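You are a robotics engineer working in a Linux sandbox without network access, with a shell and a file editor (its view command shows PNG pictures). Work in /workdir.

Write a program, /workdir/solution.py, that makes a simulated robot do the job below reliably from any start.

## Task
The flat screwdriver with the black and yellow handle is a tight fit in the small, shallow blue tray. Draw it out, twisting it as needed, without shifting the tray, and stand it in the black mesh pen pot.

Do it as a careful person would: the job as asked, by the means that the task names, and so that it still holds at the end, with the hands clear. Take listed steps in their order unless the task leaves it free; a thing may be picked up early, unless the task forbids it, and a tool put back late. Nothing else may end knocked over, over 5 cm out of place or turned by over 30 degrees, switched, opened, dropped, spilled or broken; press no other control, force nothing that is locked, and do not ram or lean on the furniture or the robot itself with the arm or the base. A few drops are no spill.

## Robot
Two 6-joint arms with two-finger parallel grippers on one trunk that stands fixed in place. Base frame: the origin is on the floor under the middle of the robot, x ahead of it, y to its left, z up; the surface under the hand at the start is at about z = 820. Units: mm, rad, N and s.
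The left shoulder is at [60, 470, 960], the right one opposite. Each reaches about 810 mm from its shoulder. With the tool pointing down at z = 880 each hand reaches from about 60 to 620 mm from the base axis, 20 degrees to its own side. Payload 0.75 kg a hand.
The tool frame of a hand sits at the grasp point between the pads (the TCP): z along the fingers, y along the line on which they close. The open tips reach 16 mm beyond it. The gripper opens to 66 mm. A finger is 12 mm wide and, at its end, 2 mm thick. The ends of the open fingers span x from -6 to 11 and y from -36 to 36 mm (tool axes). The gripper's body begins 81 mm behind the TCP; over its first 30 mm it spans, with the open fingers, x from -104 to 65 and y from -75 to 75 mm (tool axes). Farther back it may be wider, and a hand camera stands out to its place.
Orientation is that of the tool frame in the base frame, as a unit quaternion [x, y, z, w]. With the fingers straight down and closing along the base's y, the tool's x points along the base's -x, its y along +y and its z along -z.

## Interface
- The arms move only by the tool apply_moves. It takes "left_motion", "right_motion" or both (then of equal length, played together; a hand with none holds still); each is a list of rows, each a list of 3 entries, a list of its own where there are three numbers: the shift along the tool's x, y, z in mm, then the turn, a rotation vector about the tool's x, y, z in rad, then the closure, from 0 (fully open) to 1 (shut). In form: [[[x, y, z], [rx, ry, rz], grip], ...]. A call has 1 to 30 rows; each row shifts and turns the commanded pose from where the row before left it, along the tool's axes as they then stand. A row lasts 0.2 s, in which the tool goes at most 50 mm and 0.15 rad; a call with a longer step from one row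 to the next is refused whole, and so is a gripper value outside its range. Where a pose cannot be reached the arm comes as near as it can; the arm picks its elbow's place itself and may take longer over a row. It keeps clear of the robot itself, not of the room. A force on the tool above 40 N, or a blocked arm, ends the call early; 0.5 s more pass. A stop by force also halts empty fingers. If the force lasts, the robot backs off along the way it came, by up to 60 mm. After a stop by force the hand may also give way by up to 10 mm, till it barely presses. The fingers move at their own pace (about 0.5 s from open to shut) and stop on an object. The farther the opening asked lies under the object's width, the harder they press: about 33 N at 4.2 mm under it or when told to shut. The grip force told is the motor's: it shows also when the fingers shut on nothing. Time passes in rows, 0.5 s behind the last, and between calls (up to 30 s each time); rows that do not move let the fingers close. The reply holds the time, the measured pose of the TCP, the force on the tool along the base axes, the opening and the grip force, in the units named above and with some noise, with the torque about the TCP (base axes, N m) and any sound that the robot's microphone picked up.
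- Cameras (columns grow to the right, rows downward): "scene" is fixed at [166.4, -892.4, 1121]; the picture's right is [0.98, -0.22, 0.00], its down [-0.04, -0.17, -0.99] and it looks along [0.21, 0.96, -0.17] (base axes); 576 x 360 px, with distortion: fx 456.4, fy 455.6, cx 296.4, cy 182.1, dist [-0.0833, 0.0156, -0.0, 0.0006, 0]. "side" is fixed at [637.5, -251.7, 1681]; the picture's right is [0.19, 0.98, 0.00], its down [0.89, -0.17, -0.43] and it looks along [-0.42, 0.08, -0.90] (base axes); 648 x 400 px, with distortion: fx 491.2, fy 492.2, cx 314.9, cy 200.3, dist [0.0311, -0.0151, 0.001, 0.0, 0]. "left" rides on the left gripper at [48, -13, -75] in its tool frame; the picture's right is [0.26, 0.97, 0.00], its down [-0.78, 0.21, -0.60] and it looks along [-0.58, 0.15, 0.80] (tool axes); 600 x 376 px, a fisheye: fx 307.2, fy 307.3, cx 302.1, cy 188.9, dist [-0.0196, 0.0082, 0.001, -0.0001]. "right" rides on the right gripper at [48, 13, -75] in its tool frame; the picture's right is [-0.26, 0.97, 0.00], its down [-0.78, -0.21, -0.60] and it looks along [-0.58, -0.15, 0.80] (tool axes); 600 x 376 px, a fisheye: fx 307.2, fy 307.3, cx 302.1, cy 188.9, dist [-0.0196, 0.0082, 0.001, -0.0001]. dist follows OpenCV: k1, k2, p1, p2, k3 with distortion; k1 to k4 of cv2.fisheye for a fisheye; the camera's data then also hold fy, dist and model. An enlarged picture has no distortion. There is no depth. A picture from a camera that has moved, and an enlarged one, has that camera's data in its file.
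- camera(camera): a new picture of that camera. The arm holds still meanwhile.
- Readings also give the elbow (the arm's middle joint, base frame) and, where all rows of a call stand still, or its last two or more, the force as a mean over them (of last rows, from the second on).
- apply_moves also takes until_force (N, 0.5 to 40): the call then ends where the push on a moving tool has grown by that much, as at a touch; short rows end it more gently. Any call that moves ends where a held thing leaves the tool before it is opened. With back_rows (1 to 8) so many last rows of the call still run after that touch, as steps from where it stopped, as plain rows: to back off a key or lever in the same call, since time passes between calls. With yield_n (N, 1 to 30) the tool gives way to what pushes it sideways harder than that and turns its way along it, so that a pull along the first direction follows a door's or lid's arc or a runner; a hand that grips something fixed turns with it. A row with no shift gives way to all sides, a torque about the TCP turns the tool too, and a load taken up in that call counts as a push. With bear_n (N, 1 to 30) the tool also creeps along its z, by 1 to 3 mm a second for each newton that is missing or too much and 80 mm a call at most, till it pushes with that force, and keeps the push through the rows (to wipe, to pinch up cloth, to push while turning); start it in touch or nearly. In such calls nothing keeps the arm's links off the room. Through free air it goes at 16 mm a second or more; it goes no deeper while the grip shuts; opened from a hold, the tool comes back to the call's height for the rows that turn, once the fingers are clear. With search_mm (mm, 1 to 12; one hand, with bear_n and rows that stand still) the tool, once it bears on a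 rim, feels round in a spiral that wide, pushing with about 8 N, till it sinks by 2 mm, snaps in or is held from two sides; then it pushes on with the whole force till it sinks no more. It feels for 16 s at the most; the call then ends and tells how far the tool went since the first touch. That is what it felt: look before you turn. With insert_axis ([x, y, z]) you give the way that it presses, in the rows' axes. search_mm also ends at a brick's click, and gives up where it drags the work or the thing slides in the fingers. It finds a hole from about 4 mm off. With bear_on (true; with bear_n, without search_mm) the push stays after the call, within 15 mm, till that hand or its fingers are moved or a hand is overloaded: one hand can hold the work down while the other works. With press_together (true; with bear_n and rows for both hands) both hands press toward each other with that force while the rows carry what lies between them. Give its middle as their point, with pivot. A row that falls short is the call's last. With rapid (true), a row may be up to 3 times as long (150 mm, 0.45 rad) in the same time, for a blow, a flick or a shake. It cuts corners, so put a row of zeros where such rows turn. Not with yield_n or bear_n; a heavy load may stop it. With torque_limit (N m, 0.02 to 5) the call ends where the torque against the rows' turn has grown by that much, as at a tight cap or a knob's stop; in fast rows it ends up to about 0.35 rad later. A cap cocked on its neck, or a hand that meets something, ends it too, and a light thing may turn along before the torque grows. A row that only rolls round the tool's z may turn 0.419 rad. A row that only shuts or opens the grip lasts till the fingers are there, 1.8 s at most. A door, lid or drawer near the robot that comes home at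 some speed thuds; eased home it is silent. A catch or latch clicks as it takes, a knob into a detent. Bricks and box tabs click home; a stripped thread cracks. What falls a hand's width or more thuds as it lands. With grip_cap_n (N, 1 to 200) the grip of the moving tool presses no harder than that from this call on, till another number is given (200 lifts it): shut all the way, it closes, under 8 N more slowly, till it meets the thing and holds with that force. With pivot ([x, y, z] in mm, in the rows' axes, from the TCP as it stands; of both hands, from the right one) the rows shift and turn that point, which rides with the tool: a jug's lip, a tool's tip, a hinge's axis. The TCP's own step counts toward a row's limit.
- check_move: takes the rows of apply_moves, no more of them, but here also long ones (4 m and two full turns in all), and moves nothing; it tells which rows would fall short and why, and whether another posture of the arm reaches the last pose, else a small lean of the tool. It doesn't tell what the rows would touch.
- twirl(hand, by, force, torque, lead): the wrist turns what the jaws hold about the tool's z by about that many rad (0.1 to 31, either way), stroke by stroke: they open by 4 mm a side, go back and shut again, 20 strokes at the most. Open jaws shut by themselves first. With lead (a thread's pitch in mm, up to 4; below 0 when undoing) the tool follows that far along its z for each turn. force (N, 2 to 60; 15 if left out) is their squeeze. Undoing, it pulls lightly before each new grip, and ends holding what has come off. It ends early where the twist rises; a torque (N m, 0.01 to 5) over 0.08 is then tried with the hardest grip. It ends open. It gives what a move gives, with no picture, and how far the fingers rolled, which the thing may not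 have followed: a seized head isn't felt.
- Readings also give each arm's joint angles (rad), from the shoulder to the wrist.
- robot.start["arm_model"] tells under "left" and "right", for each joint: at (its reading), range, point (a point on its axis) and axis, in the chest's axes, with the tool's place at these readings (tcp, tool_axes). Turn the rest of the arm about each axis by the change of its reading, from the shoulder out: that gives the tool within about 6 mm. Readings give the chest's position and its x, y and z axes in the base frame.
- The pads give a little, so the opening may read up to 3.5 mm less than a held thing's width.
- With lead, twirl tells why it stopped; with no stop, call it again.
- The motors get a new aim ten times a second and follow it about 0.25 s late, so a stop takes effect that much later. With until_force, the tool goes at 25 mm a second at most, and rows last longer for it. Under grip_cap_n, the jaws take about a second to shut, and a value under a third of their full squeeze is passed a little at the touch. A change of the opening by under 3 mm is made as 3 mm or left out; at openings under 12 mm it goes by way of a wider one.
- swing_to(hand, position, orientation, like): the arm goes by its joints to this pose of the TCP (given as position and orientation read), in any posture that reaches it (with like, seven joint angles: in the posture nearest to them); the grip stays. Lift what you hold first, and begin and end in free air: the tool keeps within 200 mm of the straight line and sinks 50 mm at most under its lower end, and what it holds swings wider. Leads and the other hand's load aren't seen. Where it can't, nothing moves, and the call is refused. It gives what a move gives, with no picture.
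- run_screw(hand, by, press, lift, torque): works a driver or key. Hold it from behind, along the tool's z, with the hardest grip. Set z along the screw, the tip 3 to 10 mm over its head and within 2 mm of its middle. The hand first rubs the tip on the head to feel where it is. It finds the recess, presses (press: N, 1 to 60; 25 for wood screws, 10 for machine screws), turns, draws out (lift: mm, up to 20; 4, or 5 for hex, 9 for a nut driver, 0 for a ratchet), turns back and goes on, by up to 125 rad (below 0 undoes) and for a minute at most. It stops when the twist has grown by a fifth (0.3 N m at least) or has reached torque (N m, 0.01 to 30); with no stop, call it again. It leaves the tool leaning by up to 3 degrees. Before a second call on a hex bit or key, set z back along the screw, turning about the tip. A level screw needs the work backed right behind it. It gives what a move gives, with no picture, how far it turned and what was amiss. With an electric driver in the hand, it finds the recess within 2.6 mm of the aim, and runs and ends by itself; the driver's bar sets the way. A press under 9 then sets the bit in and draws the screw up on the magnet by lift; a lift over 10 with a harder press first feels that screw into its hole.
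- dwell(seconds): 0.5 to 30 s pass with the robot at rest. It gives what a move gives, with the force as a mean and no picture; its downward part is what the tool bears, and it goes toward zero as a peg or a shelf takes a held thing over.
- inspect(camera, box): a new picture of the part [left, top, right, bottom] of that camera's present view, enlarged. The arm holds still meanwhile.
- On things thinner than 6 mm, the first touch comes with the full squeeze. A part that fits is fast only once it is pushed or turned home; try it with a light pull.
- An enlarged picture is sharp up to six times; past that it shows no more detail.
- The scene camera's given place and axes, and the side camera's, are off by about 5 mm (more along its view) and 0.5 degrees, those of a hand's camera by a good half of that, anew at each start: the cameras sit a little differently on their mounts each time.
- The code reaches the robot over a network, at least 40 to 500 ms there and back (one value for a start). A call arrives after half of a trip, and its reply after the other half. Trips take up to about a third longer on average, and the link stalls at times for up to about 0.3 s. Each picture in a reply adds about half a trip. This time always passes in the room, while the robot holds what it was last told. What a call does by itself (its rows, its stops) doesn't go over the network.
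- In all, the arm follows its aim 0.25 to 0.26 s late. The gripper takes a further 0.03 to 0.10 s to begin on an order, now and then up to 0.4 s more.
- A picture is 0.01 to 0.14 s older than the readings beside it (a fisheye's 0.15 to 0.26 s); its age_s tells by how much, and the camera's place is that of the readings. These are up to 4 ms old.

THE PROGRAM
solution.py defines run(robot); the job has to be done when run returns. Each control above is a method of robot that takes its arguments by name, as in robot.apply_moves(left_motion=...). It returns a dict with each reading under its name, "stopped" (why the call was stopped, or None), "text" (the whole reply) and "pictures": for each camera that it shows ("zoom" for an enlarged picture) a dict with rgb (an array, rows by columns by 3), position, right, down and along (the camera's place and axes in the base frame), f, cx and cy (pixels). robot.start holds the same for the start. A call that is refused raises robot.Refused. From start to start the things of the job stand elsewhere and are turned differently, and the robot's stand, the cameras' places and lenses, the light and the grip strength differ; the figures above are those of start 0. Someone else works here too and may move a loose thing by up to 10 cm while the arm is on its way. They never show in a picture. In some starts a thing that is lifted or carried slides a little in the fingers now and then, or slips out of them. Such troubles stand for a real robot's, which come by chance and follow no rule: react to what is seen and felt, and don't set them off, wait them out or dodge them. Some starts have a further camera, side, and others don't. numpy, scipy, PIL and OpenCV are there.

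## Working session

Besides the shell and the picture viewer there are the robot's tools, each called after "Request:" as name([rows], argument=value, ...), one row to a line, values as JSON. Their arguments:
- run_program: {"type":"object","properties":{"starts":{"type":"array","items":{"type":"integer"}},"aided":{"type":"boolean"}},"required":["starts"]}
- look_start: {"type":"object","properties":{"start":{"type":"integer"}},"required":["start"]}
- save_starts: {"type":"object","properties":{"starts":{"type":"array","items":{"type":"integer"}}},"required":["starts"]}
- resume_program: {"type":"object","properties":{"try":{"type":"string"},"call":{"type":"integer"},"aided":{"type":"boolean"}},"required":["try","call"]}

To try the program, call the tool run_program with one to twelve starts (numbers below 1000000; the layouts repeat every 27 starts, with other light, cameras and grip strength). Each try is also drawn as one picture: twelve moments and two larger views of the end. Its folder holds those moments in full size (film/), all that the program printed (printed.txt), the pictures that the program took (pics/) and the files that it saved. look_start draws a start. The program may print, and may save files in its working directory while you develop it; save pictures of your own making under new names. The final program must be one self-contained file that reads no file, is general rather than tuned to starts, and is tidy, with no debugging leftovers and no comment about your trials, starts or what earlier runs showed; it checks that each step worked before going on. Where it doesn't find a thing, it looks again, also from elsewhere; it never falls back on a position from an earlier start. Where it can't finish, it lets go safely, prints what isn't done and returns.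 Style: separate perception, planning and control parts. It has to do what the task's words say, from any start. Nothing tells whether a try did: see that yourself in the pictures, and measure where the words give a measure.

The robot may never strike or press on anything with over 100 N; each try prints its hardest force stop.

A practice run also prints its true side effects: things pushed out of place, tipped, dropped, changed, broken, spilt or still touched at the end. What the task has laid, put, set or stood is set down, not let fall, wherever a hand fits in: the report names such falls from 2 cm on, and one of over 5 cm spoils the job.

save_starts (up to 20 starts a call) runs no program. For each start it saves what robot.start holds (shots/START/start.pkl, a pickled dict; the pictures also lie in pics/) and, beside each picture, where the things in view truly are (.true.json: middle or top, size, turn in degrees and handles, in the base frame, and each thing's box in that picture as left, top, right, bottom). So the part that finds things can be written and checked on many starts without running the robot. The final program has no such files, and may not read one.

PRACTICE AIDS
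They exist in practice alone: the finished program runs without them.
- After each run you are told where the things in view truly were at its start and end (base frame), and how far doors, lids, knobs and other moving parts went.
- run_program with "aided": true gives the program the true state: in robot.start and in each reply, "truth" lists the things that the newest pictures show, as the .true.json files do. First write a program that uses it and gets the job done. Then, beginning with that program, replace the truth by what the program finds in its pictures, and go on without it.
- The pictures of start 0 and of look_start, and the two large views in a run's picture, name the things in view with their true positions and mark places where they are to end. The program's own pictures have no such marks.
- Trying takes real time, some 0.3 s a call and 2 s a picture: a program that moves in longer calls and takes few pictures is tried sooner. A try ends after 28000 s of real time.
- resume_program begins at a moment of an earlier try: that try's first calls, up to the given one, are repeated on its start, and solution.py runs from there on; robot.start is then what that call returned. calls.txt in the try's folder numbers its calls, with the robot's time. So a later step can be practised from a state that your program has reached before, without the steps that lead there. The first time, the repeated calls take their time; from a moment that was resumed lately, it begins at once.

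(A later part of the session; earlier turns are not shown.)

```bash
cd /workdir && mkdir -p dev && cat > dev/montage.py <<'E'
import sys, cv2, numpy as np
def montage(files, out, cols=3, w=None, labels=None):
    ims=[cv2.imread(f) if isinstance(f,str) else f for f in files]
    if w is None: w=ims[0].shape[1]
    ims=[cv2.resize(i,(w,int(i.shape[0]*w/i.shape[1])),interpolation=cv2.INTER_AREA if w<i.shape[1] else cv2.INTER_CUBIC) for i in ims]
    h=max(i.shape[0] for i in ims)
    rows=(len(ims)+cols-1)//cols
    M=np.zeros((rows*h,cols*w,3),np.uint8)
    for k,i in enumerate(ims):
        r,c=divmod(k,cols)
        M[r*h:r*h+i.shape[0],c*w:(c+1)*w]=i
        lab=labels[k] if labels else (files[k][-34:] if isinstance(files[k],str) else str(k))
        cv2.putText(M,str(lab),(c*w+4,r*h+14),0,0.45,(0,255,0),1)
    cv2.imwrite(out,M)
if __name__=='__main__':
    montage(sys.argv[4:],sys.argv[1],int(sys.argv[2]),int(sys.argv[3]) or None)
E
python3 dev/montage.py dev/m1.png 4 480 $(for s in 0 1 2 4 5 6 7 9 10 11 12 13 14 15 16 17; do echo shots/$s/pics/000_scene.png; done)
python3 dev/montage.py dev/m2.png 4 480 $(for s in 0 1 2 4 5 6 7 9 10 11 12 13 14 15 16 17; do echo shots/$s/pics/000_side.png; done)
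python3 -c "
import json,glob,os,pickle
for s in sorted(int(x) for x in os.listdir('shots')):
    th={}
    for f in glob.glob(f'shots/{s}/pics/*.true.json'):
        for t in json.load(open(f))['things']: th[t['name']]=t
    st=pickle.load(open(f'shots/{s}/start.pkl','rb'))
    print(s, 'side' in st['pictures'], 'L',st['left_position'], 'R',st['right_position'], 'tray',th['parts tray']['centre'][:2],'pot',th['pen pot']['centre'][:2], 'film', th['film roll']['centre'][:2], st['chest position'])
"
```

```text
0 True L [287.6, 38.1, 1055.5] R [366.9, -383.3, 1120.6] tray [450.0, -220.0] pot [380.0, -60.0] film [540.0, -480.0] [0.0, 0.1, 960.0]
1 True L [352.5, 28.6, 1007.2] R [303.1, -183.3, 1076.1] tray [450.0, -220.0] pot [341.0, 37.0] film [540.0, -480.0] [0.1, 0.1, 960.1]
2 True L [394.0, 221.7, 1010.3] R [355.5, -679.0, 996.0] tray [550.0, -120.0] pot [562.0, 270.0] film [640.0, -380.0] [-0.1, -0.0, 960.1]
4 True L [345.1, 79.0, 1008.6] R [300.5, -739.4, 1007.4] tray [500.0, -220.0] pot [362.0, 143.0] film [590.0, -480.0] [-0.1, 0.2, 960.0]
5 True L [348.9, 231.3, 1055.1] R [351.6, -39.9, 1032.4] tray [500.0, -120.0] pot [419.0, 321.0] film [590.0, -380.0] [-0.0, 0.2, 960.1]
6 True L [269.6, 108.1, 1085.4] R [299.6, -189.7, 1123.8] tray [500.0, -220.0] pot [362.0, 141.0] film [590.0, -480.0] [-0.0, -0.1, 960.1]
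7 True L [329.1, 132.0, 1037.1] R [308.7, -729.6, 1003.7] tray [500.0, -170.0] pot [428.0, 120.0] film [590.0, -430.0] [0.2, 0.1, 959.9]
9 True L [349.0, 61.3, 1008.2] R [351.1, -302.9, 1052.8] tray [550.0, -220.0] pot [495.0, -11.0] film [640.0, -480.0] [0.1, 0.1, 960.1]
10 True L [351.7, 39.4, 1007.9] R [372.2, -271.9, 1052.8] tray [500.0, -220.0] pot [456.0, -46.0] film [590.0, -480.0] [0.0, 0.3, 960.0]
11 True L [396.1, 241.9, 1041.3] R [362.5, -669.4, 998.6] tray [550.0, -120.0] pot [534.0, 301.0] film [638.0, -380.0] [0.1, -0.1, 959.9]
12 True L [326.7, 137.9, 1059.5] R [332.8, -120.1, 1051.7] tray [450.0, -220.0] pot [503.0, 185.0] film [540.0, -480.0] [-0.0, 0.2, 960.2]
13 True L [274.5, 94.1, 1063.1] R [320.5, -150.6, 1059.7] tray [450.0, -220.0] pot [465.0, 112.0] film [540.0, -480.0] [0.0, 0.0, 960.1]
14 True L [327.6, 134.2, 1009.9] R [372.8, -189.1, 1009.6] tray [450.0, -170.0] pot [526.0, 134.0] film [540.0, -430.0] [0.1, -0.1, 960.0]
15 True L [348.1, 62.0, 1008.3] R [348.7, -232.0, 1080.3] tray [500.0, -170.0] pot [425.0, -11.0] film [590.0, -430.0] [0.0, -0.1, 960.2]
16 True L [326.8, 135.6, 1010.4] R [411.2, -257.7, 1032.4] tray [450.0, -170.0] pot [275.0, 107.0] film [540.0, -429.0] [-0.1, 0.1, 960.0]
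17 True L [330.2, 129.2, 1010.3] R [303.2, -183.8, 1101.9] tray [550.0, -170.0] pot [542.0, 60.0] film [640.0, -430.0] [-0.1, 0.1, 960.1]
19 True L [338.2, 104.5, 1009.5] R [364.9, -204.7, 1042.6] tray [550.0, -220.0] pot [484.0, 43.0] film [640.0, -480.0] [-0.0, 0.1, 959.8]
21 True L [323.3, 144.7, 1010.7] R [321.7, -719.0, 1032.6] tray [500.0, -220.0] pot [407.0, 213.0] film [589.0, -484.0] [-0.1, 0.1, 960.0]
22 True L [265.6, 117.5, 1084.6] R [327.0, -135.8, 1056.4] tray [500.0, -220.0] pot [520.0, 191.0] film [590.0, -480.0] [-0.1, 0.0, 959.9]
23 True L [326.8, 136.2, 1009.8] R [362.5, -208.5, 1042.0] tray [450.0, -170.0] pot [351.0, 89.0] film [540.0, -430.0] [-0.2, -0.2, 960.1]
24 True L [281.4, 71.8, 1078.0] R [361.5, -298.3, 1060.9] tray [450.0, -220.0] pot [409.0, 51.0] film [540.0, -480.0] [0.0, -0.1, 959.9]
25 True L [336.9, 108.5, 1009.5] R [315.6, -160.4, 1049.1] tray [450.0, -170.0] pot [350.0, 80.0] film [540.0, -430.0] [-0.1, -0.0, 960.1]
26 True L [352.3, 35.0, 1008.6] R [327.4, -260.5, 1064.7] tray [450.0, -170.0] pot [401.0, -9.0] film [540.0, -430.0] [-0.1, -0.0, 960.1]
```

View /workdir/dev/m1.png

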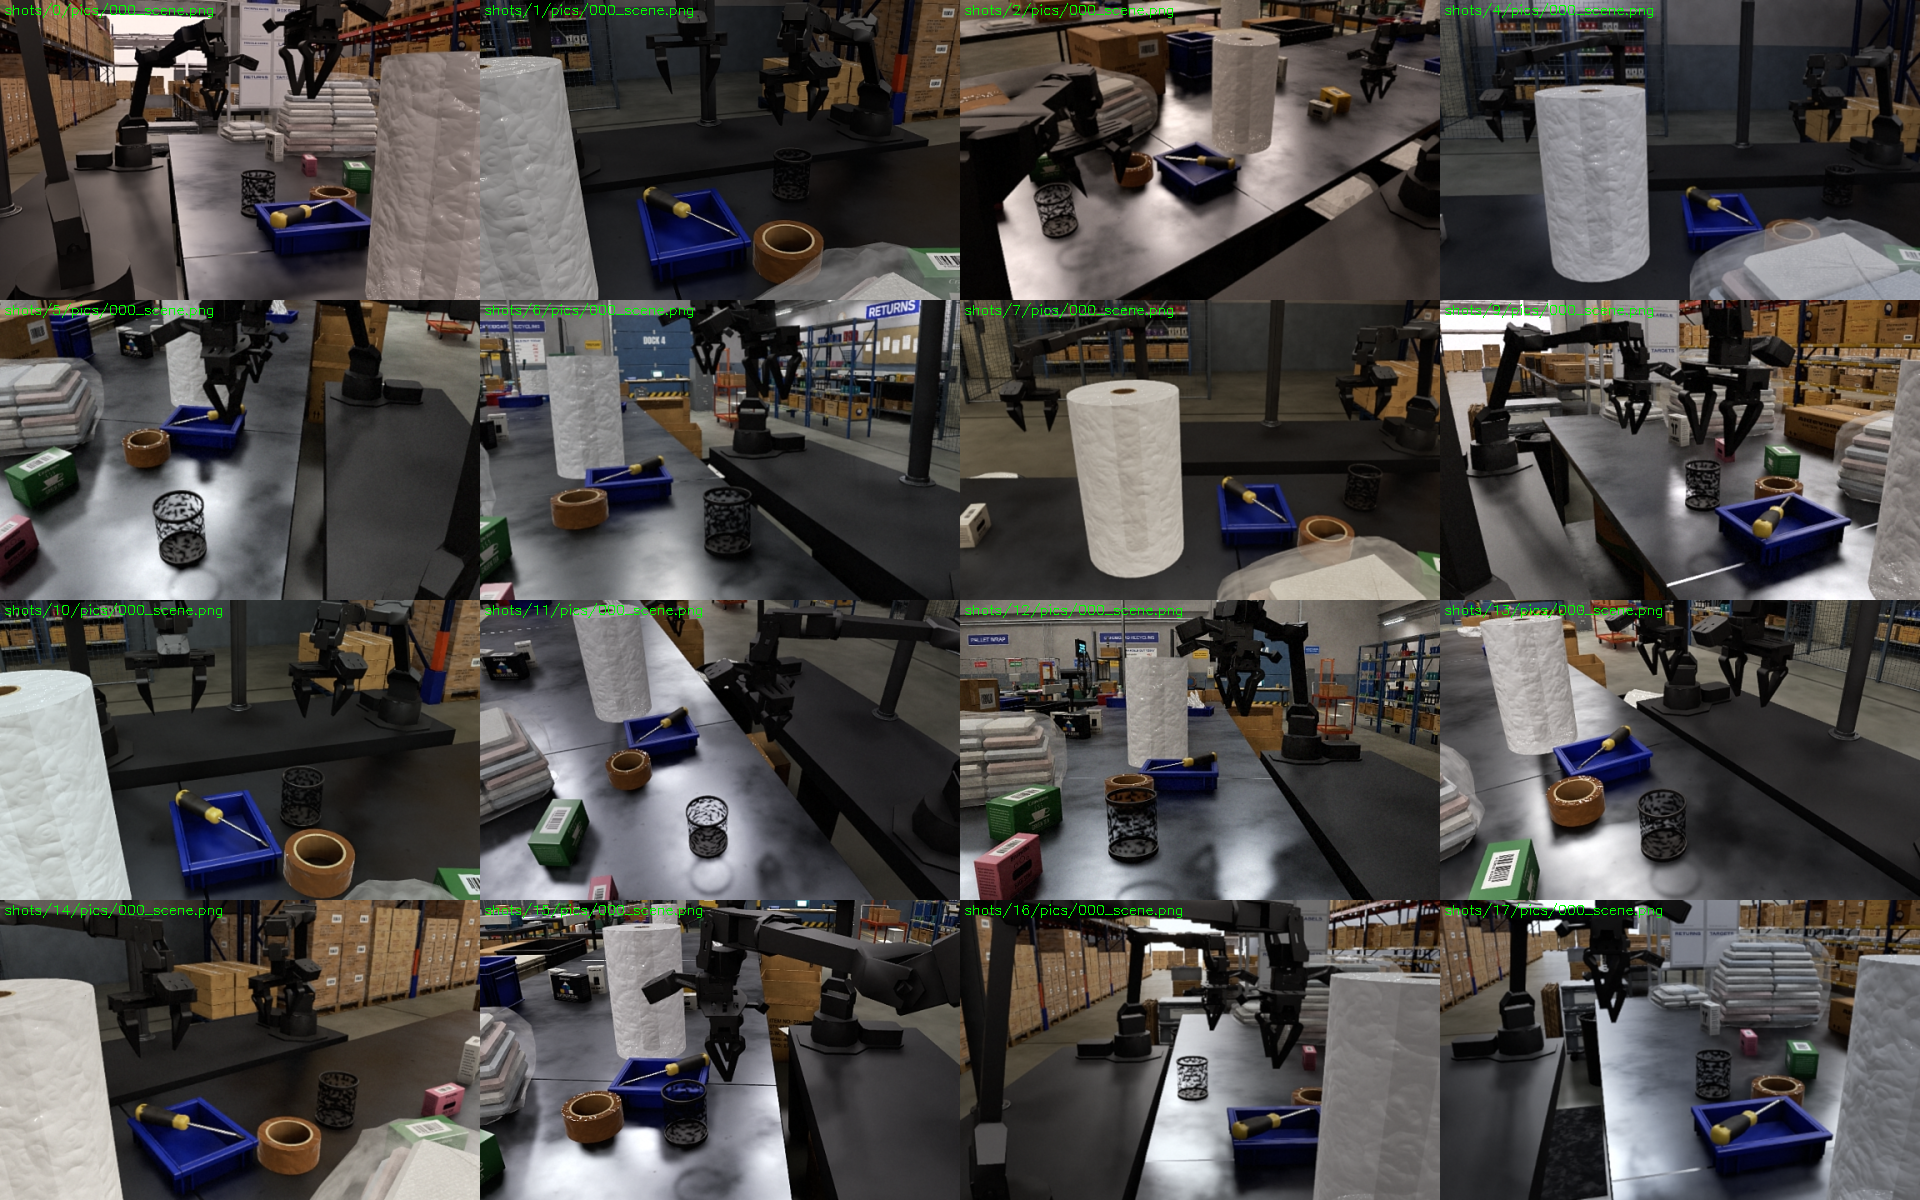

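View /workdir/dev/m2.png

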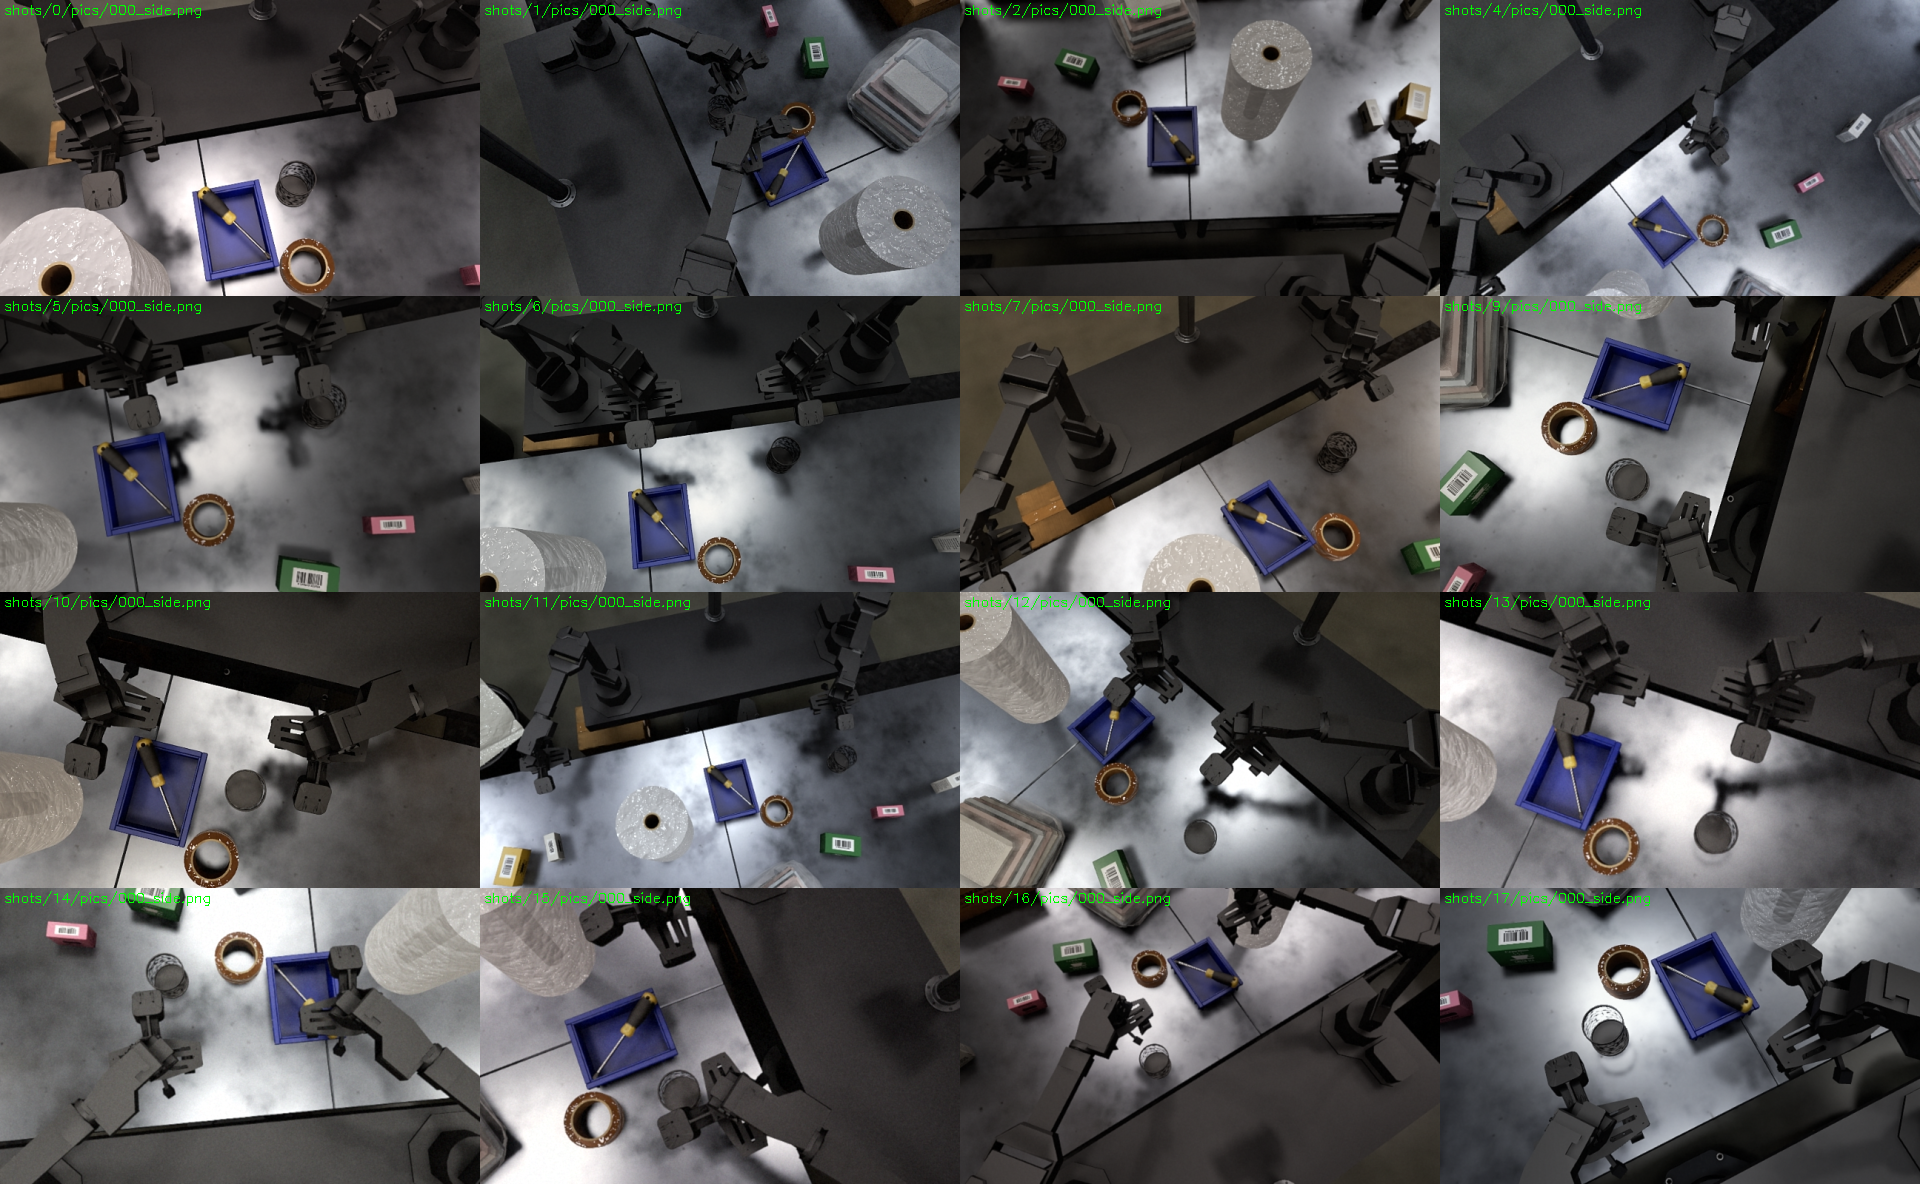

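```bash
cd /workdir && cat > solution.py <<'E'
import numpy as np, cv2
def run(robot):
    print(robot.start.get('truth'))
    tr=robot.start['truth']
    print(type(tr))
    for cam in ['scene','side']:
        p=robot.start['pictures'][cam]
        things = tr if isinstance(tr,list) else tr.get('things',tr)
        for name in ['parts tray','pen pot']:
            c=[t for t in things if t['name']==name][0]['centre']
            d=np.array(c)-p['position']
            z=d@p['along']; u=p['cx']+p['f']*(d@p['right'])/z; v=p['cy']+p['f']*(d@p['down'])/z
            r=p['f']*(140 if name=='parts tray' else 80)/z
            try:
                o=robot.inspect(camera=cam,box=[int(u-r),int(v-r*0.625),int(u+r),int(v+r*0.625)])
                print({k:(v if k!='rgb' else v.shape) for k,v in o['pictures']['zoom'].items()}, list(o.keys()))
            except robot.Refused as e: print('ref',e)
E
```

```text
(no output)
```

Request:
run_program(starts=[6,10,9], aided=true)

```text
start 6: the program ran to its end; ended at 0 s after 4 calls; force stops 0; side effects: none; picture: runs/003_start6/film.png
truly, at the start (base frame, mm): flat screwdriver middle [493.0, -217.0, 880.0], turned 35.0 degrees; desk pen pot top [362.0, 141.0, 824.0], turned 121.0 degrees; parts tray middle [500.0, -220.0, 845.0], turned 0.0 degrees; pen pot middle [362.0, 141.0, 869.0], turned 121.0 degrees; tape roll middle [610.0, -80.0, 844.0], turned 0.0 degrees; film roll middle [590.0, -480.0, 990.0], turned 0.0 degrees
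truly, at the end (base frame, mm): flat screwdriver middle [493.0, -217.0, 880.0], turned 35.0 degrees; desk pen pot top [362.0, 141.0, 824.0], turned 121.0 degrees; parts tray middle [500.0, -220.0, 845.0], turned 0.0 degrees; pen pot middle [362.0, 141.0, 869.0], turned 121.0 degrees; tape roll middle [610.0, -80.0, 844.0], turned 0.0 degrees; film roll middle [590.0, -480.0, 990.0], turned 0.0 degrees
[{'name': 'flat screwdriver', 'centre': [493.0, -217.0, 880.0], 'size': [214.0, 34.0, 31.0], 'yaw': 35.0, 'tilt': 13, 'foot_top_z': [860.0, 900.0], 'handles': [[443.0, -251.0, 878.0]]}, {'name': 'desk pen pot', 'top': [362.0, 141.0, 824.0], 'size': [55.0, 55.0], 'yaw': 121.0}, {'name': 'parts tray', 'centre': [500.0, -220.0, 845.0], 'size': [200.0, 160.0, 50.0], 'yaw': 0.0, 'tilt': 0, 'foot_top_z': [820.0, 870.0], 'handles': [[406.0, -220.0, 864.0], [594.0, -220.0, 864.0]]}, {'name': 'pen pot', 'centre': [362.0, 141.0, 869.0], 'size': [80.0, 80.0, 98.0], 'yaw': 121.0, 'tilt': 0, 'foot_top_z': [820.0, 918.0]}, {'name': 'tape roll', 'centre': [610.0, -80.0, 844.0], 'size': [111.0, 111.0, 48.0], 'yaw': 0.0, 'tilt': 0, 'foot_top_z': [820.0, 868.0]}, {'name': 'film roll', 'centre': [590.0, -480.0, 990.0], 'size': [199.0, 199.0, 340.0], 'yaw': 0.0, 'tilt': 0, 'foot_top_z': [820.0, 1160.0]}]
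<class 'list'>
{'position': array([ 556.6,  712.8, 1124.4]), 'right': array([-0.9452,  0.3265,  0.    ]), 'down': array([ 0.0721,  0.2087, -0.9753]), 'along': array([-0.3185, -0.9219, -0.2208]), 'f': 1886.6, 'cx': 801.1, 'cy': 29.9, 'age_s': 0.057, 'rgb': (358, 576, 3)} ['stopped', 'text', '4.13 times; it has an f, cx and cy of its own', 'truth', 'pictures']
{'position': array([ 556.6,  712.8, 1124.4]), 'right': array([-0.9452,  0.3265,  0.    ]), 'down': array([ 0.0721,  0.2087, -0.9753]), 'along': array([-0.3185, -0.9219, -0.2208]), 'f': 2274.1, 'cx': 300.2, 'cy': -229.2, 'age_s': 0.09, 'rgb': (358, 576, 3)} ['stopped', 'text', '4.98 times; it has an f, cx and cy of its own', 'truth', 'pictures']
{'position': array([ 598.5,  -95.6, 1759.6]), 'right': array([0.1469, 0.9891, 0.    ]), 'down': array([ 0.9357, -0.139 , -0.3244]), 'along': array([-0.3209,  0.0477, -0.9459]), 'f': 2044.3, 'cx': 639.9, 'cy': -305.1, 'age_s': 0.053, 'rgb': (398, 648, 3)} ['stopped', 'text', '4.60 times; it has an f, cx and cy of its own', 'truth', 'pictures']
{'position': array([ 598.5,  -95.6, 1759.6]), 'right': array([0.1469, 0.9891, 0.    ]), 'down': array([ 0.9357, -0.139 , -0.3244]), 'along': array([-0.3209,  0.0477, -0.9459]), 'f': 3753.6, 'cx': -473.7, 'cy': 62.4, 'age_s': 0.076, 'rgb': (398, 648, 3)} ['stopped', 'text', '8.45 times; it has an f, cx and cy of its own', 'truth', 'pictures']

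start 10: the program ran to its end; ended at 1 s after 4 calls; force stops 0; side effects: none; picture: runs/003_start10/film.png
truly, at the start (base frame, mm): flat screwdriver middle [493.0, -217.0, 880.0], turned 35.0 degrees; desk pen pot top [456.0, -46.0, 824.0], turned -104.0 degrees; parts tray middle [500.0, -220.0, 845.0], turned 0.0 degrees; pen pot middle [456.0, -46.0, 869.0], turned -104.0 degrees; film roll middle [590.0, -480.0, 990.0], turned 0.0 degrees; tape roll middle [610.0, -80.0, 844.0], turned 0.0 degrees
truly, at the end (base frame, mm): flat screwdriver middle [493.0, -217.0, 880.0], turned 35.0 degrees; desk pen pot top [456.0, -46.0, 824.0], turned -104.0 degrees; parts tray middle [500.0, -220.0, 845.0], turned 0.0 degrees; pen pot middle [456.0, -46.0, 869.0], turned -104.0 degrees; film roll middle [590.0, -480.0, 990.0], turned 0.0 degrees; tape roll middle [610.0, -80.0, 844.0], turned 0.0 degrees
[{'name': 'flat screwdriver', 'centre': [493.0, -217.0, 880.0], 'size': [214.0, 34.0, 31.0], 'yaw': 35.0, 'tilt': 13, 'foot_top_z': [860.0, 900.0], 'handles': [[443.0, -251.0, 878.0]]}, {'name': 'desk pen pot', 'top': [456.0, -46.0, 824.0], 'size': [55.0, 55.0], 'yaw': -104.0}, {'name': 'parts tray', 'centre': [500.0, -220.0, 845.0], 'size': [200.0, 160.0, 50.0], 'yaw': 0.0, 'tilt': 0, 'foot_top_z': [820.0, 870.0], 'handles': [[406.0, -220.0, 864.0], [594.0, -220.0, 864.0]]}, {'name': 'pen pot', 'centre': [456.0, -46.0, 869.0], 'size': [80.0, 80.0, 98.0], 'yaw': -104.0, 'tilt': 0, 'foot_top_z': [820.0, 918.0]}, {'name': 'film roll', 'centre': [590.0, -480.0, 990.0], 'size': [199.0, 199.0, 340.0], 'yaw': 0.0, 'tilt': 0, 'foot_top_z': [820.0, 1160.0]}, {'name': 'tape roll', 'centre': [610.0, -80.0, 844.0], 'size': [111.0, 111.0, 48.0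], 'yaw': 0.0, 'tilt': 0, 'foot_top_z': [820.0, 868.0]}]
<class 'list'>
{'position': array([1044.4, -324. , 1275.3]), 'right': array([0.2678, 0.9635, 0.    ]), 'down': array([ 0.4144, -0.1152, -0.9028]), 'along': array([-0.8698,  0.2418, -0.4301]), 'f': 1365.1, 'cx': 382.6, 'cy': -125.7, 'age_s': 0.073, 'rgb': (358, 576, 3)} ['stopped', 'text', '2.99 times; it has an f, cx and cy of its own', 'truth', 'pictures']
{'position': array([1044.4, -324. , 1275.3]), 'right': array([0.2678, 0.9635, 0.    ]), 'down': array([ 0.4144, -0.1152, -0.9028]), 'along': array([-0.8698,  0.2418, -0.4301]), 'f': 2647.8, 'cx': -98.2, 'cy': -139.1, 'age_s': 0.056, 'rgb': (358, 576, 3)} ['stopped', 'text', '5.80 times; it has an f, cx and cy of its own', 'truth', 'pictures']
{'position': array([ 446.5,  -68.6, 1708.2]), 'right': array([-0.2392,  0.971 ,  0.    ]), 'down': array([ 0.9651,  0.2378, -0.1099]), 'along': array([-0.1067, -0.0263, -0.9939]), 'f': 1947.8, 'cx': 688.7, 'cy': -49.2, 'age_s': 0.112, 'rgb': (398, 648, 3)} ['stopped', 'text', '3.63 times; it has an f, cx and cy of its own', 'truth', 'pictures']
{'position': array([ 446.5,  -68.6, 1708.2]), 'right': array([-0.2392,  0.971 ,  0.    ]), 'down': array([ 0.9651,  0.2378, -0.1099]), 'along': array([-0.1067, -0.0263, -0.9939]), 'f': 3294.8, 'cx': 249.7, 'cy': -218.3, 'age_s': 0.095, 'rgb': (398, 648, 3)} ['stopped', 'text', '6.14 times; it has an f, cx and cy of its own', 'truth', 'pictures']

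start 9: the program ran to its end; ended at 1 s after 4 calls; force stops 0; side effects: none; picture: runs/003_start9/film.png
truly, at the start (base frame, mm): flat screwdriver middle [543.0, -217.0, 880.0], turned 35.0 degrees; desk pen pot top [495.0, -11.0, 824.0], turned 71.0 degrees; parts tray middle [550.0, -220.0, 845.0], turned 0.0 degrees; pen pot middle [495.0, -11.0, 869.0], turned 71.0 degrees; film roll middle [640.0, -480.0, 990.0], turned 0.0 degrees; tape roll middle [660.0, -80.0, 844.0], turned 0.0 degrees
truly, at the end (base frame, mm): flat screwdriver middle [543.0, -217.0, 880.0], turned 35.0 degrees; desk pen pot top [495.0, -11.0, 824.0], turned 71.0 degrees; parts tray middle [550.0, -220.0, 845.0], turned 0.0 degrees; pen pot middle [495.0, -11.0, 869.0], turned 71.0 degrees; film roll middle [640.0, -480.0, 990.0], turned 0.0 degrees; tape roll middle [660.0, -80.0, 844.0], turned 0.0 degrees
[{'name': 'flat screwdriver', 'centre': [543.0, -217.0, 880.0], 'size': [214.0, 34.0, 31.0], 'yaw': 35.0, 'tilt': 13, 'foot_top_z': [860.0, 900.0], 'handles': [[493.0, -251.0, 878.0]]}, {'name': 'desk pen pot', 'top': [495.0, -11.0, 824.0], 'size': [55.0, 55.0], 'yaw': 71.0}, {'name': 'parts tray', 'centre': [550.0, -220.0, 845.0], 'size': [200.0, 160.0, 50.0], 'yaw': 0.0, 'tilt': 0, 'foot_top_z': [820.0, 870.0], 'handles': [[456.0, -220.0, 864.0], [644.0, -220.0, 864.0]]}, {'name': 'pen pot', 'centre': [495.0, -11.0, 869.0], 'size': [80.0, 80.0, 98.0], 'yaw': 71.0, 'tilt': 0, 'foot_top_z': [820.0, 918.0]}, {'name': 'film roll', 'centre': [640.0, -480.0, 990.0], 'size': [199.0, 199.0, 340.0], 'yaw': 0.0, 'tilt': 0, 'foot_top_z': [820.0, 1160.0]}, {'name': 'tape roll', 'centre': [660.0, -80.0, 844.0], 'size': [111.0, 111.0, 48.0], 'yaw': 0.0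, 'tilt': 0, 'foot_top_z': [820.0, 868.0]}]
<class 'list'>
{'position': array([  92.1, -732.9, 1167.7]), 'right': array([ 0.892 , -0.4519,  0.    ]), 'down': array([-0.1146, -0.2262, -0.9673]), 'along': array([ 0.4372,  0.8629, -0.2535]), 'f': 1439.1, 'cx': -68.3, 'cy': -110.3, 'age_s': 0.053, 'rgb': (358, 576, 3)} ['stopped', 'text', '3.15 times; it has an f, cx and cy of its own', 'truth', 'pictures']
{'position': array([  92.1, -732.9, 1167.7]), 'right': array([ 0.892 , -0.4519,  0.    ]), 'down': array([-0.1146, -0.2262, -0.9673]), 'along': array([ 0.4372,  0.8629, -0.2535]), 'f': 3123.5, 'cx': 173.9, 'cy': -102.1, 'age_s': 0.035, 'rgb': (358, 576, 3)} ['stopped', 'text', '6.84 times; it has an f, cx and cy of its own', 'truth', 'pictures']
{'position': array([ 380.1,   32.4, 1703.1]), 'right': array([-0.9514, -0.3079,  0.    ]), 'down': array([-0.3028,  0.9357, -0.1813]), 'along': array([ 0.0558, -0.1725, -0.9834]), 'f': 2039.2, 'cx': 516.7, 'cy': 501.1, 'age_s': 0.053, 'rgb': (398, 648, 3)} ['stopped', 'text', '3.80 times; it has an f, cx and cy of its own', 'truth', 'pictures']
{'position': array([ 380.1,   32.4, 1703.1]), 'right': array([-0.9514, -0.3079,  0.    ]), 'down': array([-0.3028,  0.9357, -0.1813]), 'along': array([ 0.0558, -0.1725, -0.9834]), 'f': 3294.8, 'cx': 706.4, 'cy': -96.2, 'age_s': 0.025, 'rgb': (398, 648, 3)} ['stopped', 'text', '6.14 times; it has an f, cx and cy of its own', 'truth', 'pictures']
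```

```bash
cd /workdir && ls runs/003_start6 runs/003_start6/pics; python3 dev/montage.py dev/m1.png 3 640 $(ls runs/003_start*/pics/*zoom*.png)
```

```text
runs/003_start6:
calls.txt
film
film.png
pics
printed.txt
solution.py

runs/003_start6/pics:
000_left.json
000_left.png
000_right.json
000_right.png
000_scene.json
000_scene.png
000_side.json
000_side.png
001_zoom.json
001_zoom.png
002_zoom.json
002_zoom.png
003_zoom.json
003_zoom.png
004_zoom.json
004_zoom.png
```

View /workdir/dev/m1.png

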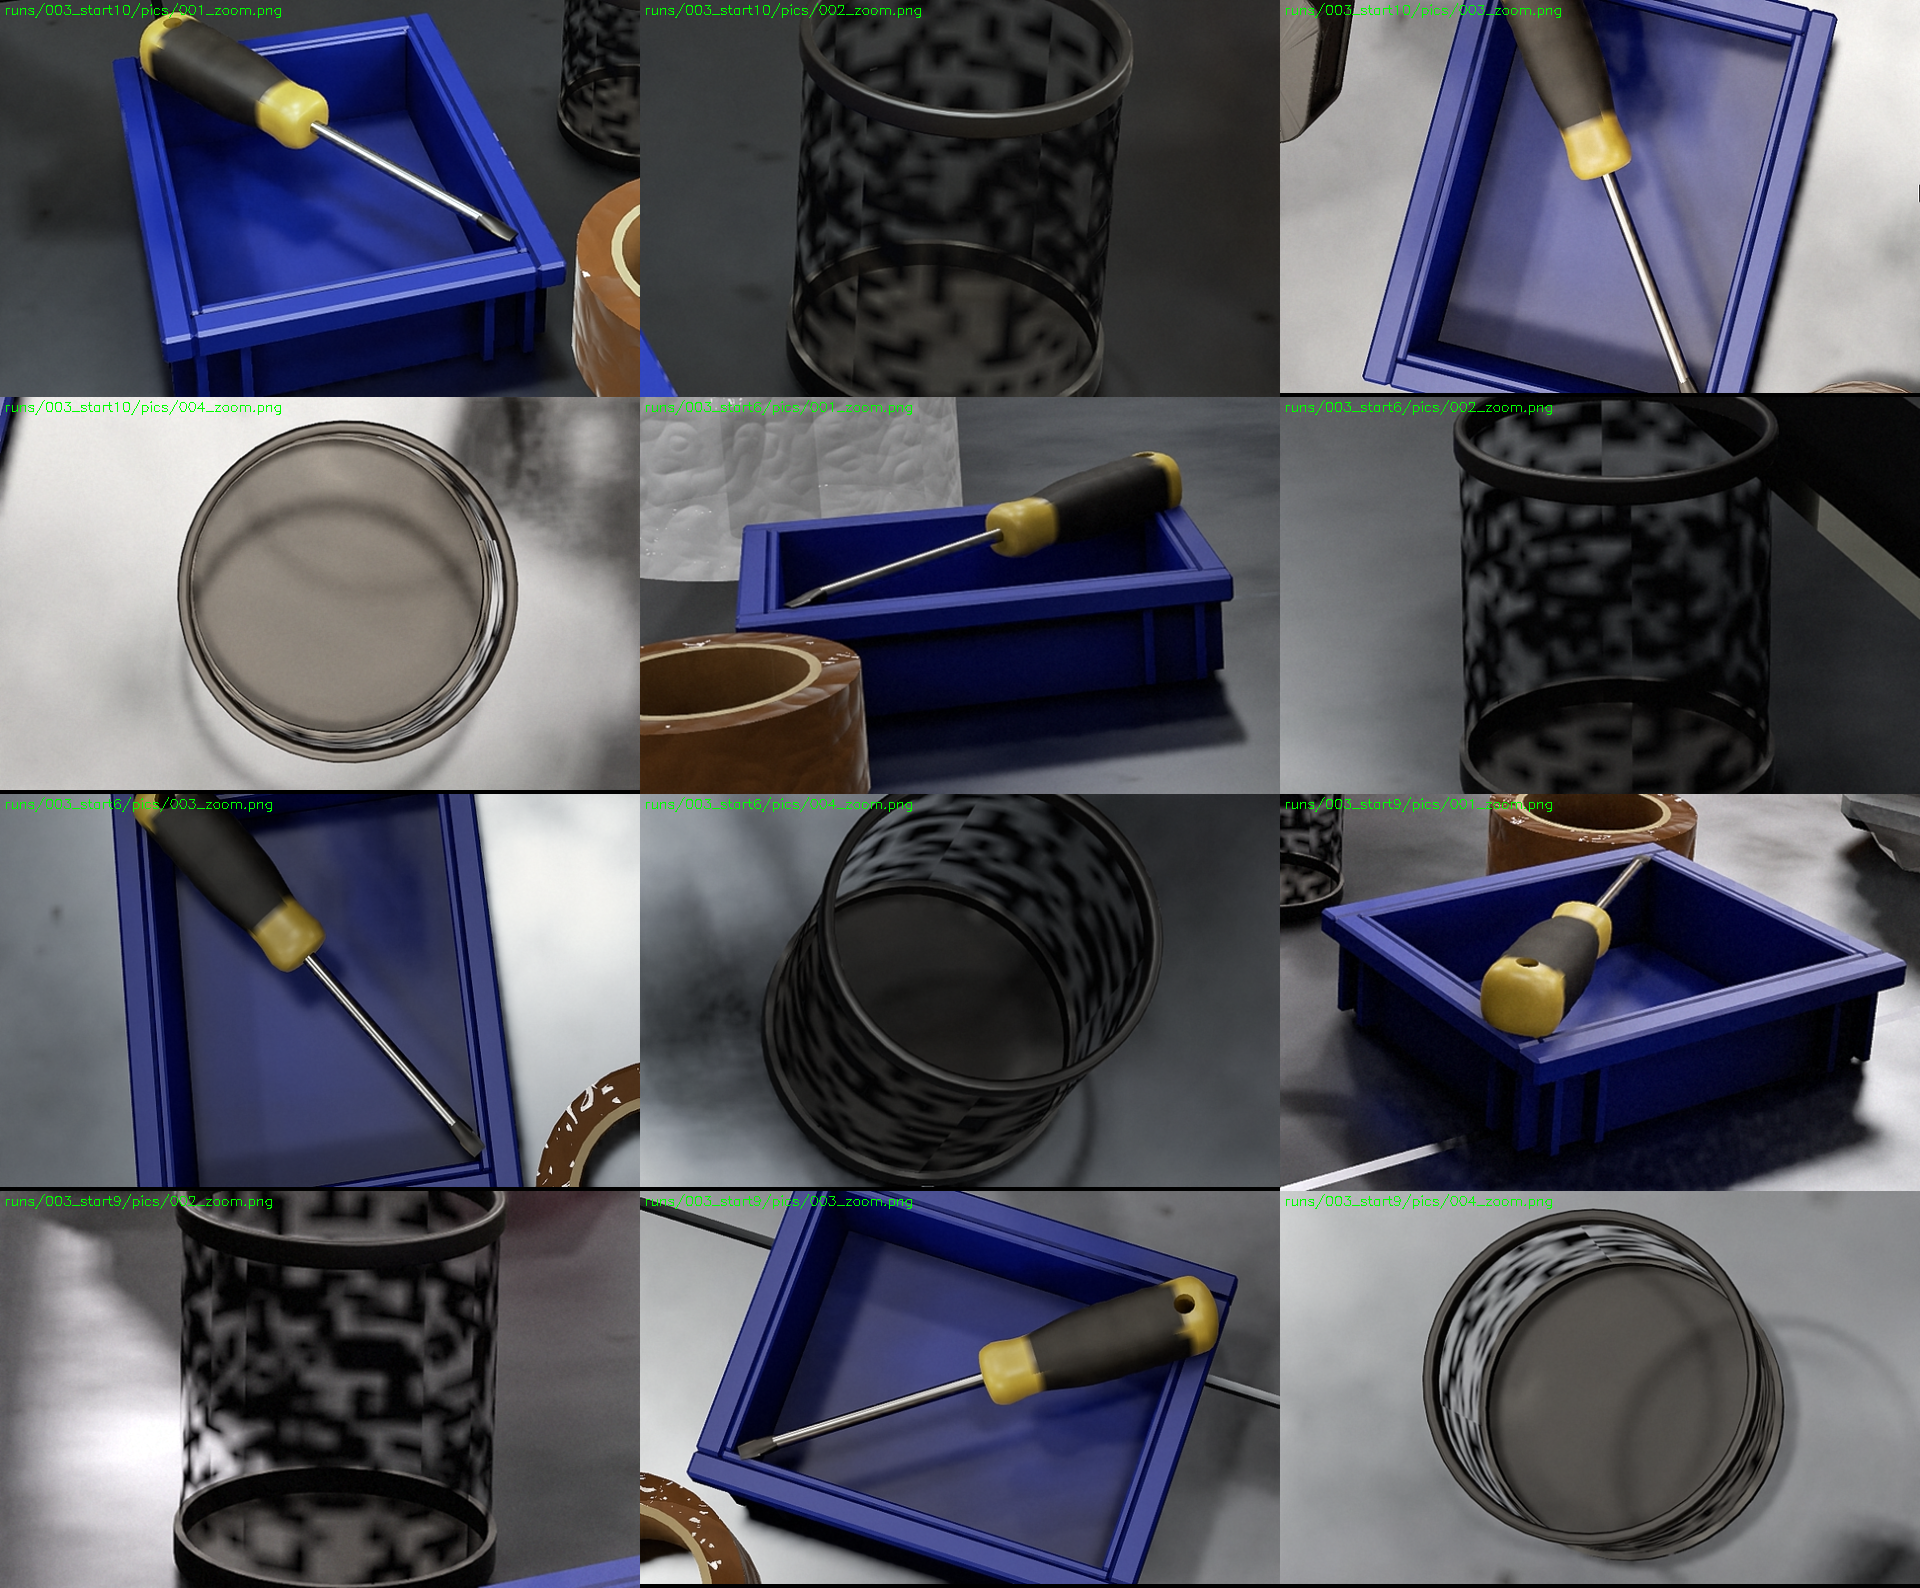

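```bash
cd /workdir && cat > dev/util.py <<'E'
import json, cv2, numpy as np
def load(path):
    path=path.replace('.png','').replace('.json','')
    p=json.load(open(path+'.json'))
    for k in ('position','right','down','along','dist'):
        if k in p: p[k]=np.array(p[k],float)
    p['rgb']=cv2.imread(path+'.png')[:,:,::-1].copy()
    return p
E
python3 - <<'E'
import sys; sys.path.insert(0,'dev')
from util import *
def proj(p,P):
    d=P-p['position']; z=d@p['along']
    return np.stack([p['cx']+p['f']*(d@p['right'])/z,p['cy']+p['f']*(d@p['down'])/z],-1)
p=load('runs/003_start9/pics/003_zoom')
c=np.array([543,-217,878.]); y=np.radians(35)
d=np.array([np.cos(y),np.sin(y),-0.085]); d/=np.linalg.norm(d); n=np.array([-np.sin(y),np.cos(y),0])
s,t=np.meshgrid(np.arange(-130,130,1/6),np.arange(-40,40,1/6))
uv=proj(p,c+s[...,None]*d+t[...,None]*n).astype(np.float32)
im=cv2.remap(p['rgb'][:,:,::-1],uv[...,0],uv[...,1],cv2.INTER_CUBIC)
for k in range(-130,130,10):
    cv2.line(im,(int((k+130)*6),0),(int((k+130)*6),25),(0,255,0)); cv2.putText(im,str(k),(int((k+130)*6)-12,40),0,0.4,(0,255,0))
for k in range(-40,40,10):
    cv2.line(im,(0,(k+40)*6),(25,(k+40)*6),(0,255,0))
s,t=np.meshgrid(np.arange(-130,130,1/6),np.arange(-100,100,1/6))
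uv=proj(p,np.stack([550+s,-220+t,870+0*s],-1)).astype(np.float32)
im2=cv2.remap(p['rgb'][:,:,::-1],uv[...,0],uv[...,1],cv2.INTER_CUBIC)
for k in range(-130,130,10):
    cv2.line(im2,(int((k+130)*6),0),(int((k+130)*6),25),(0,255,0)); cv2.putText(im2,str(k),(int((k+130)*6)-12,40),0,0.4,(0,255,0))
for k in range(-100,100,10):
    cv2.line(im2,(0,(k+100)*6),(25,(k+100)*6),(0,255,0)); cv2.putText(im2,str(k),(28,(k+100)*6+4),0,0.4,(0,255,0))
cv2.imwrite('dev/m1.png',np.vstack([im,im2]))
import pickle
s=pickle.load(open('shots/0/start.pkl','rb'))
for a in ('left','right'):
    m=s['arm_model'][a]; P=np.array(m['point']); print([np.linalg.norm(P[i+1]-P[i]).round(1) for i in range(6)], np.linalg.norm(P[6]-m['tcp']))
E
```

```text
[np.float64(48.0), np.float64(0.0), np.float64(305.9), np.float64(199.9), np.float64(100.0), np.float64(104.7)] 95.01015735172741
[np.float64(48.1), np.float64(0.0), np.float64(305.9), np.float64(200.0), np.float64(100.0), np.float64(104.8)] 95.00389465700867
```

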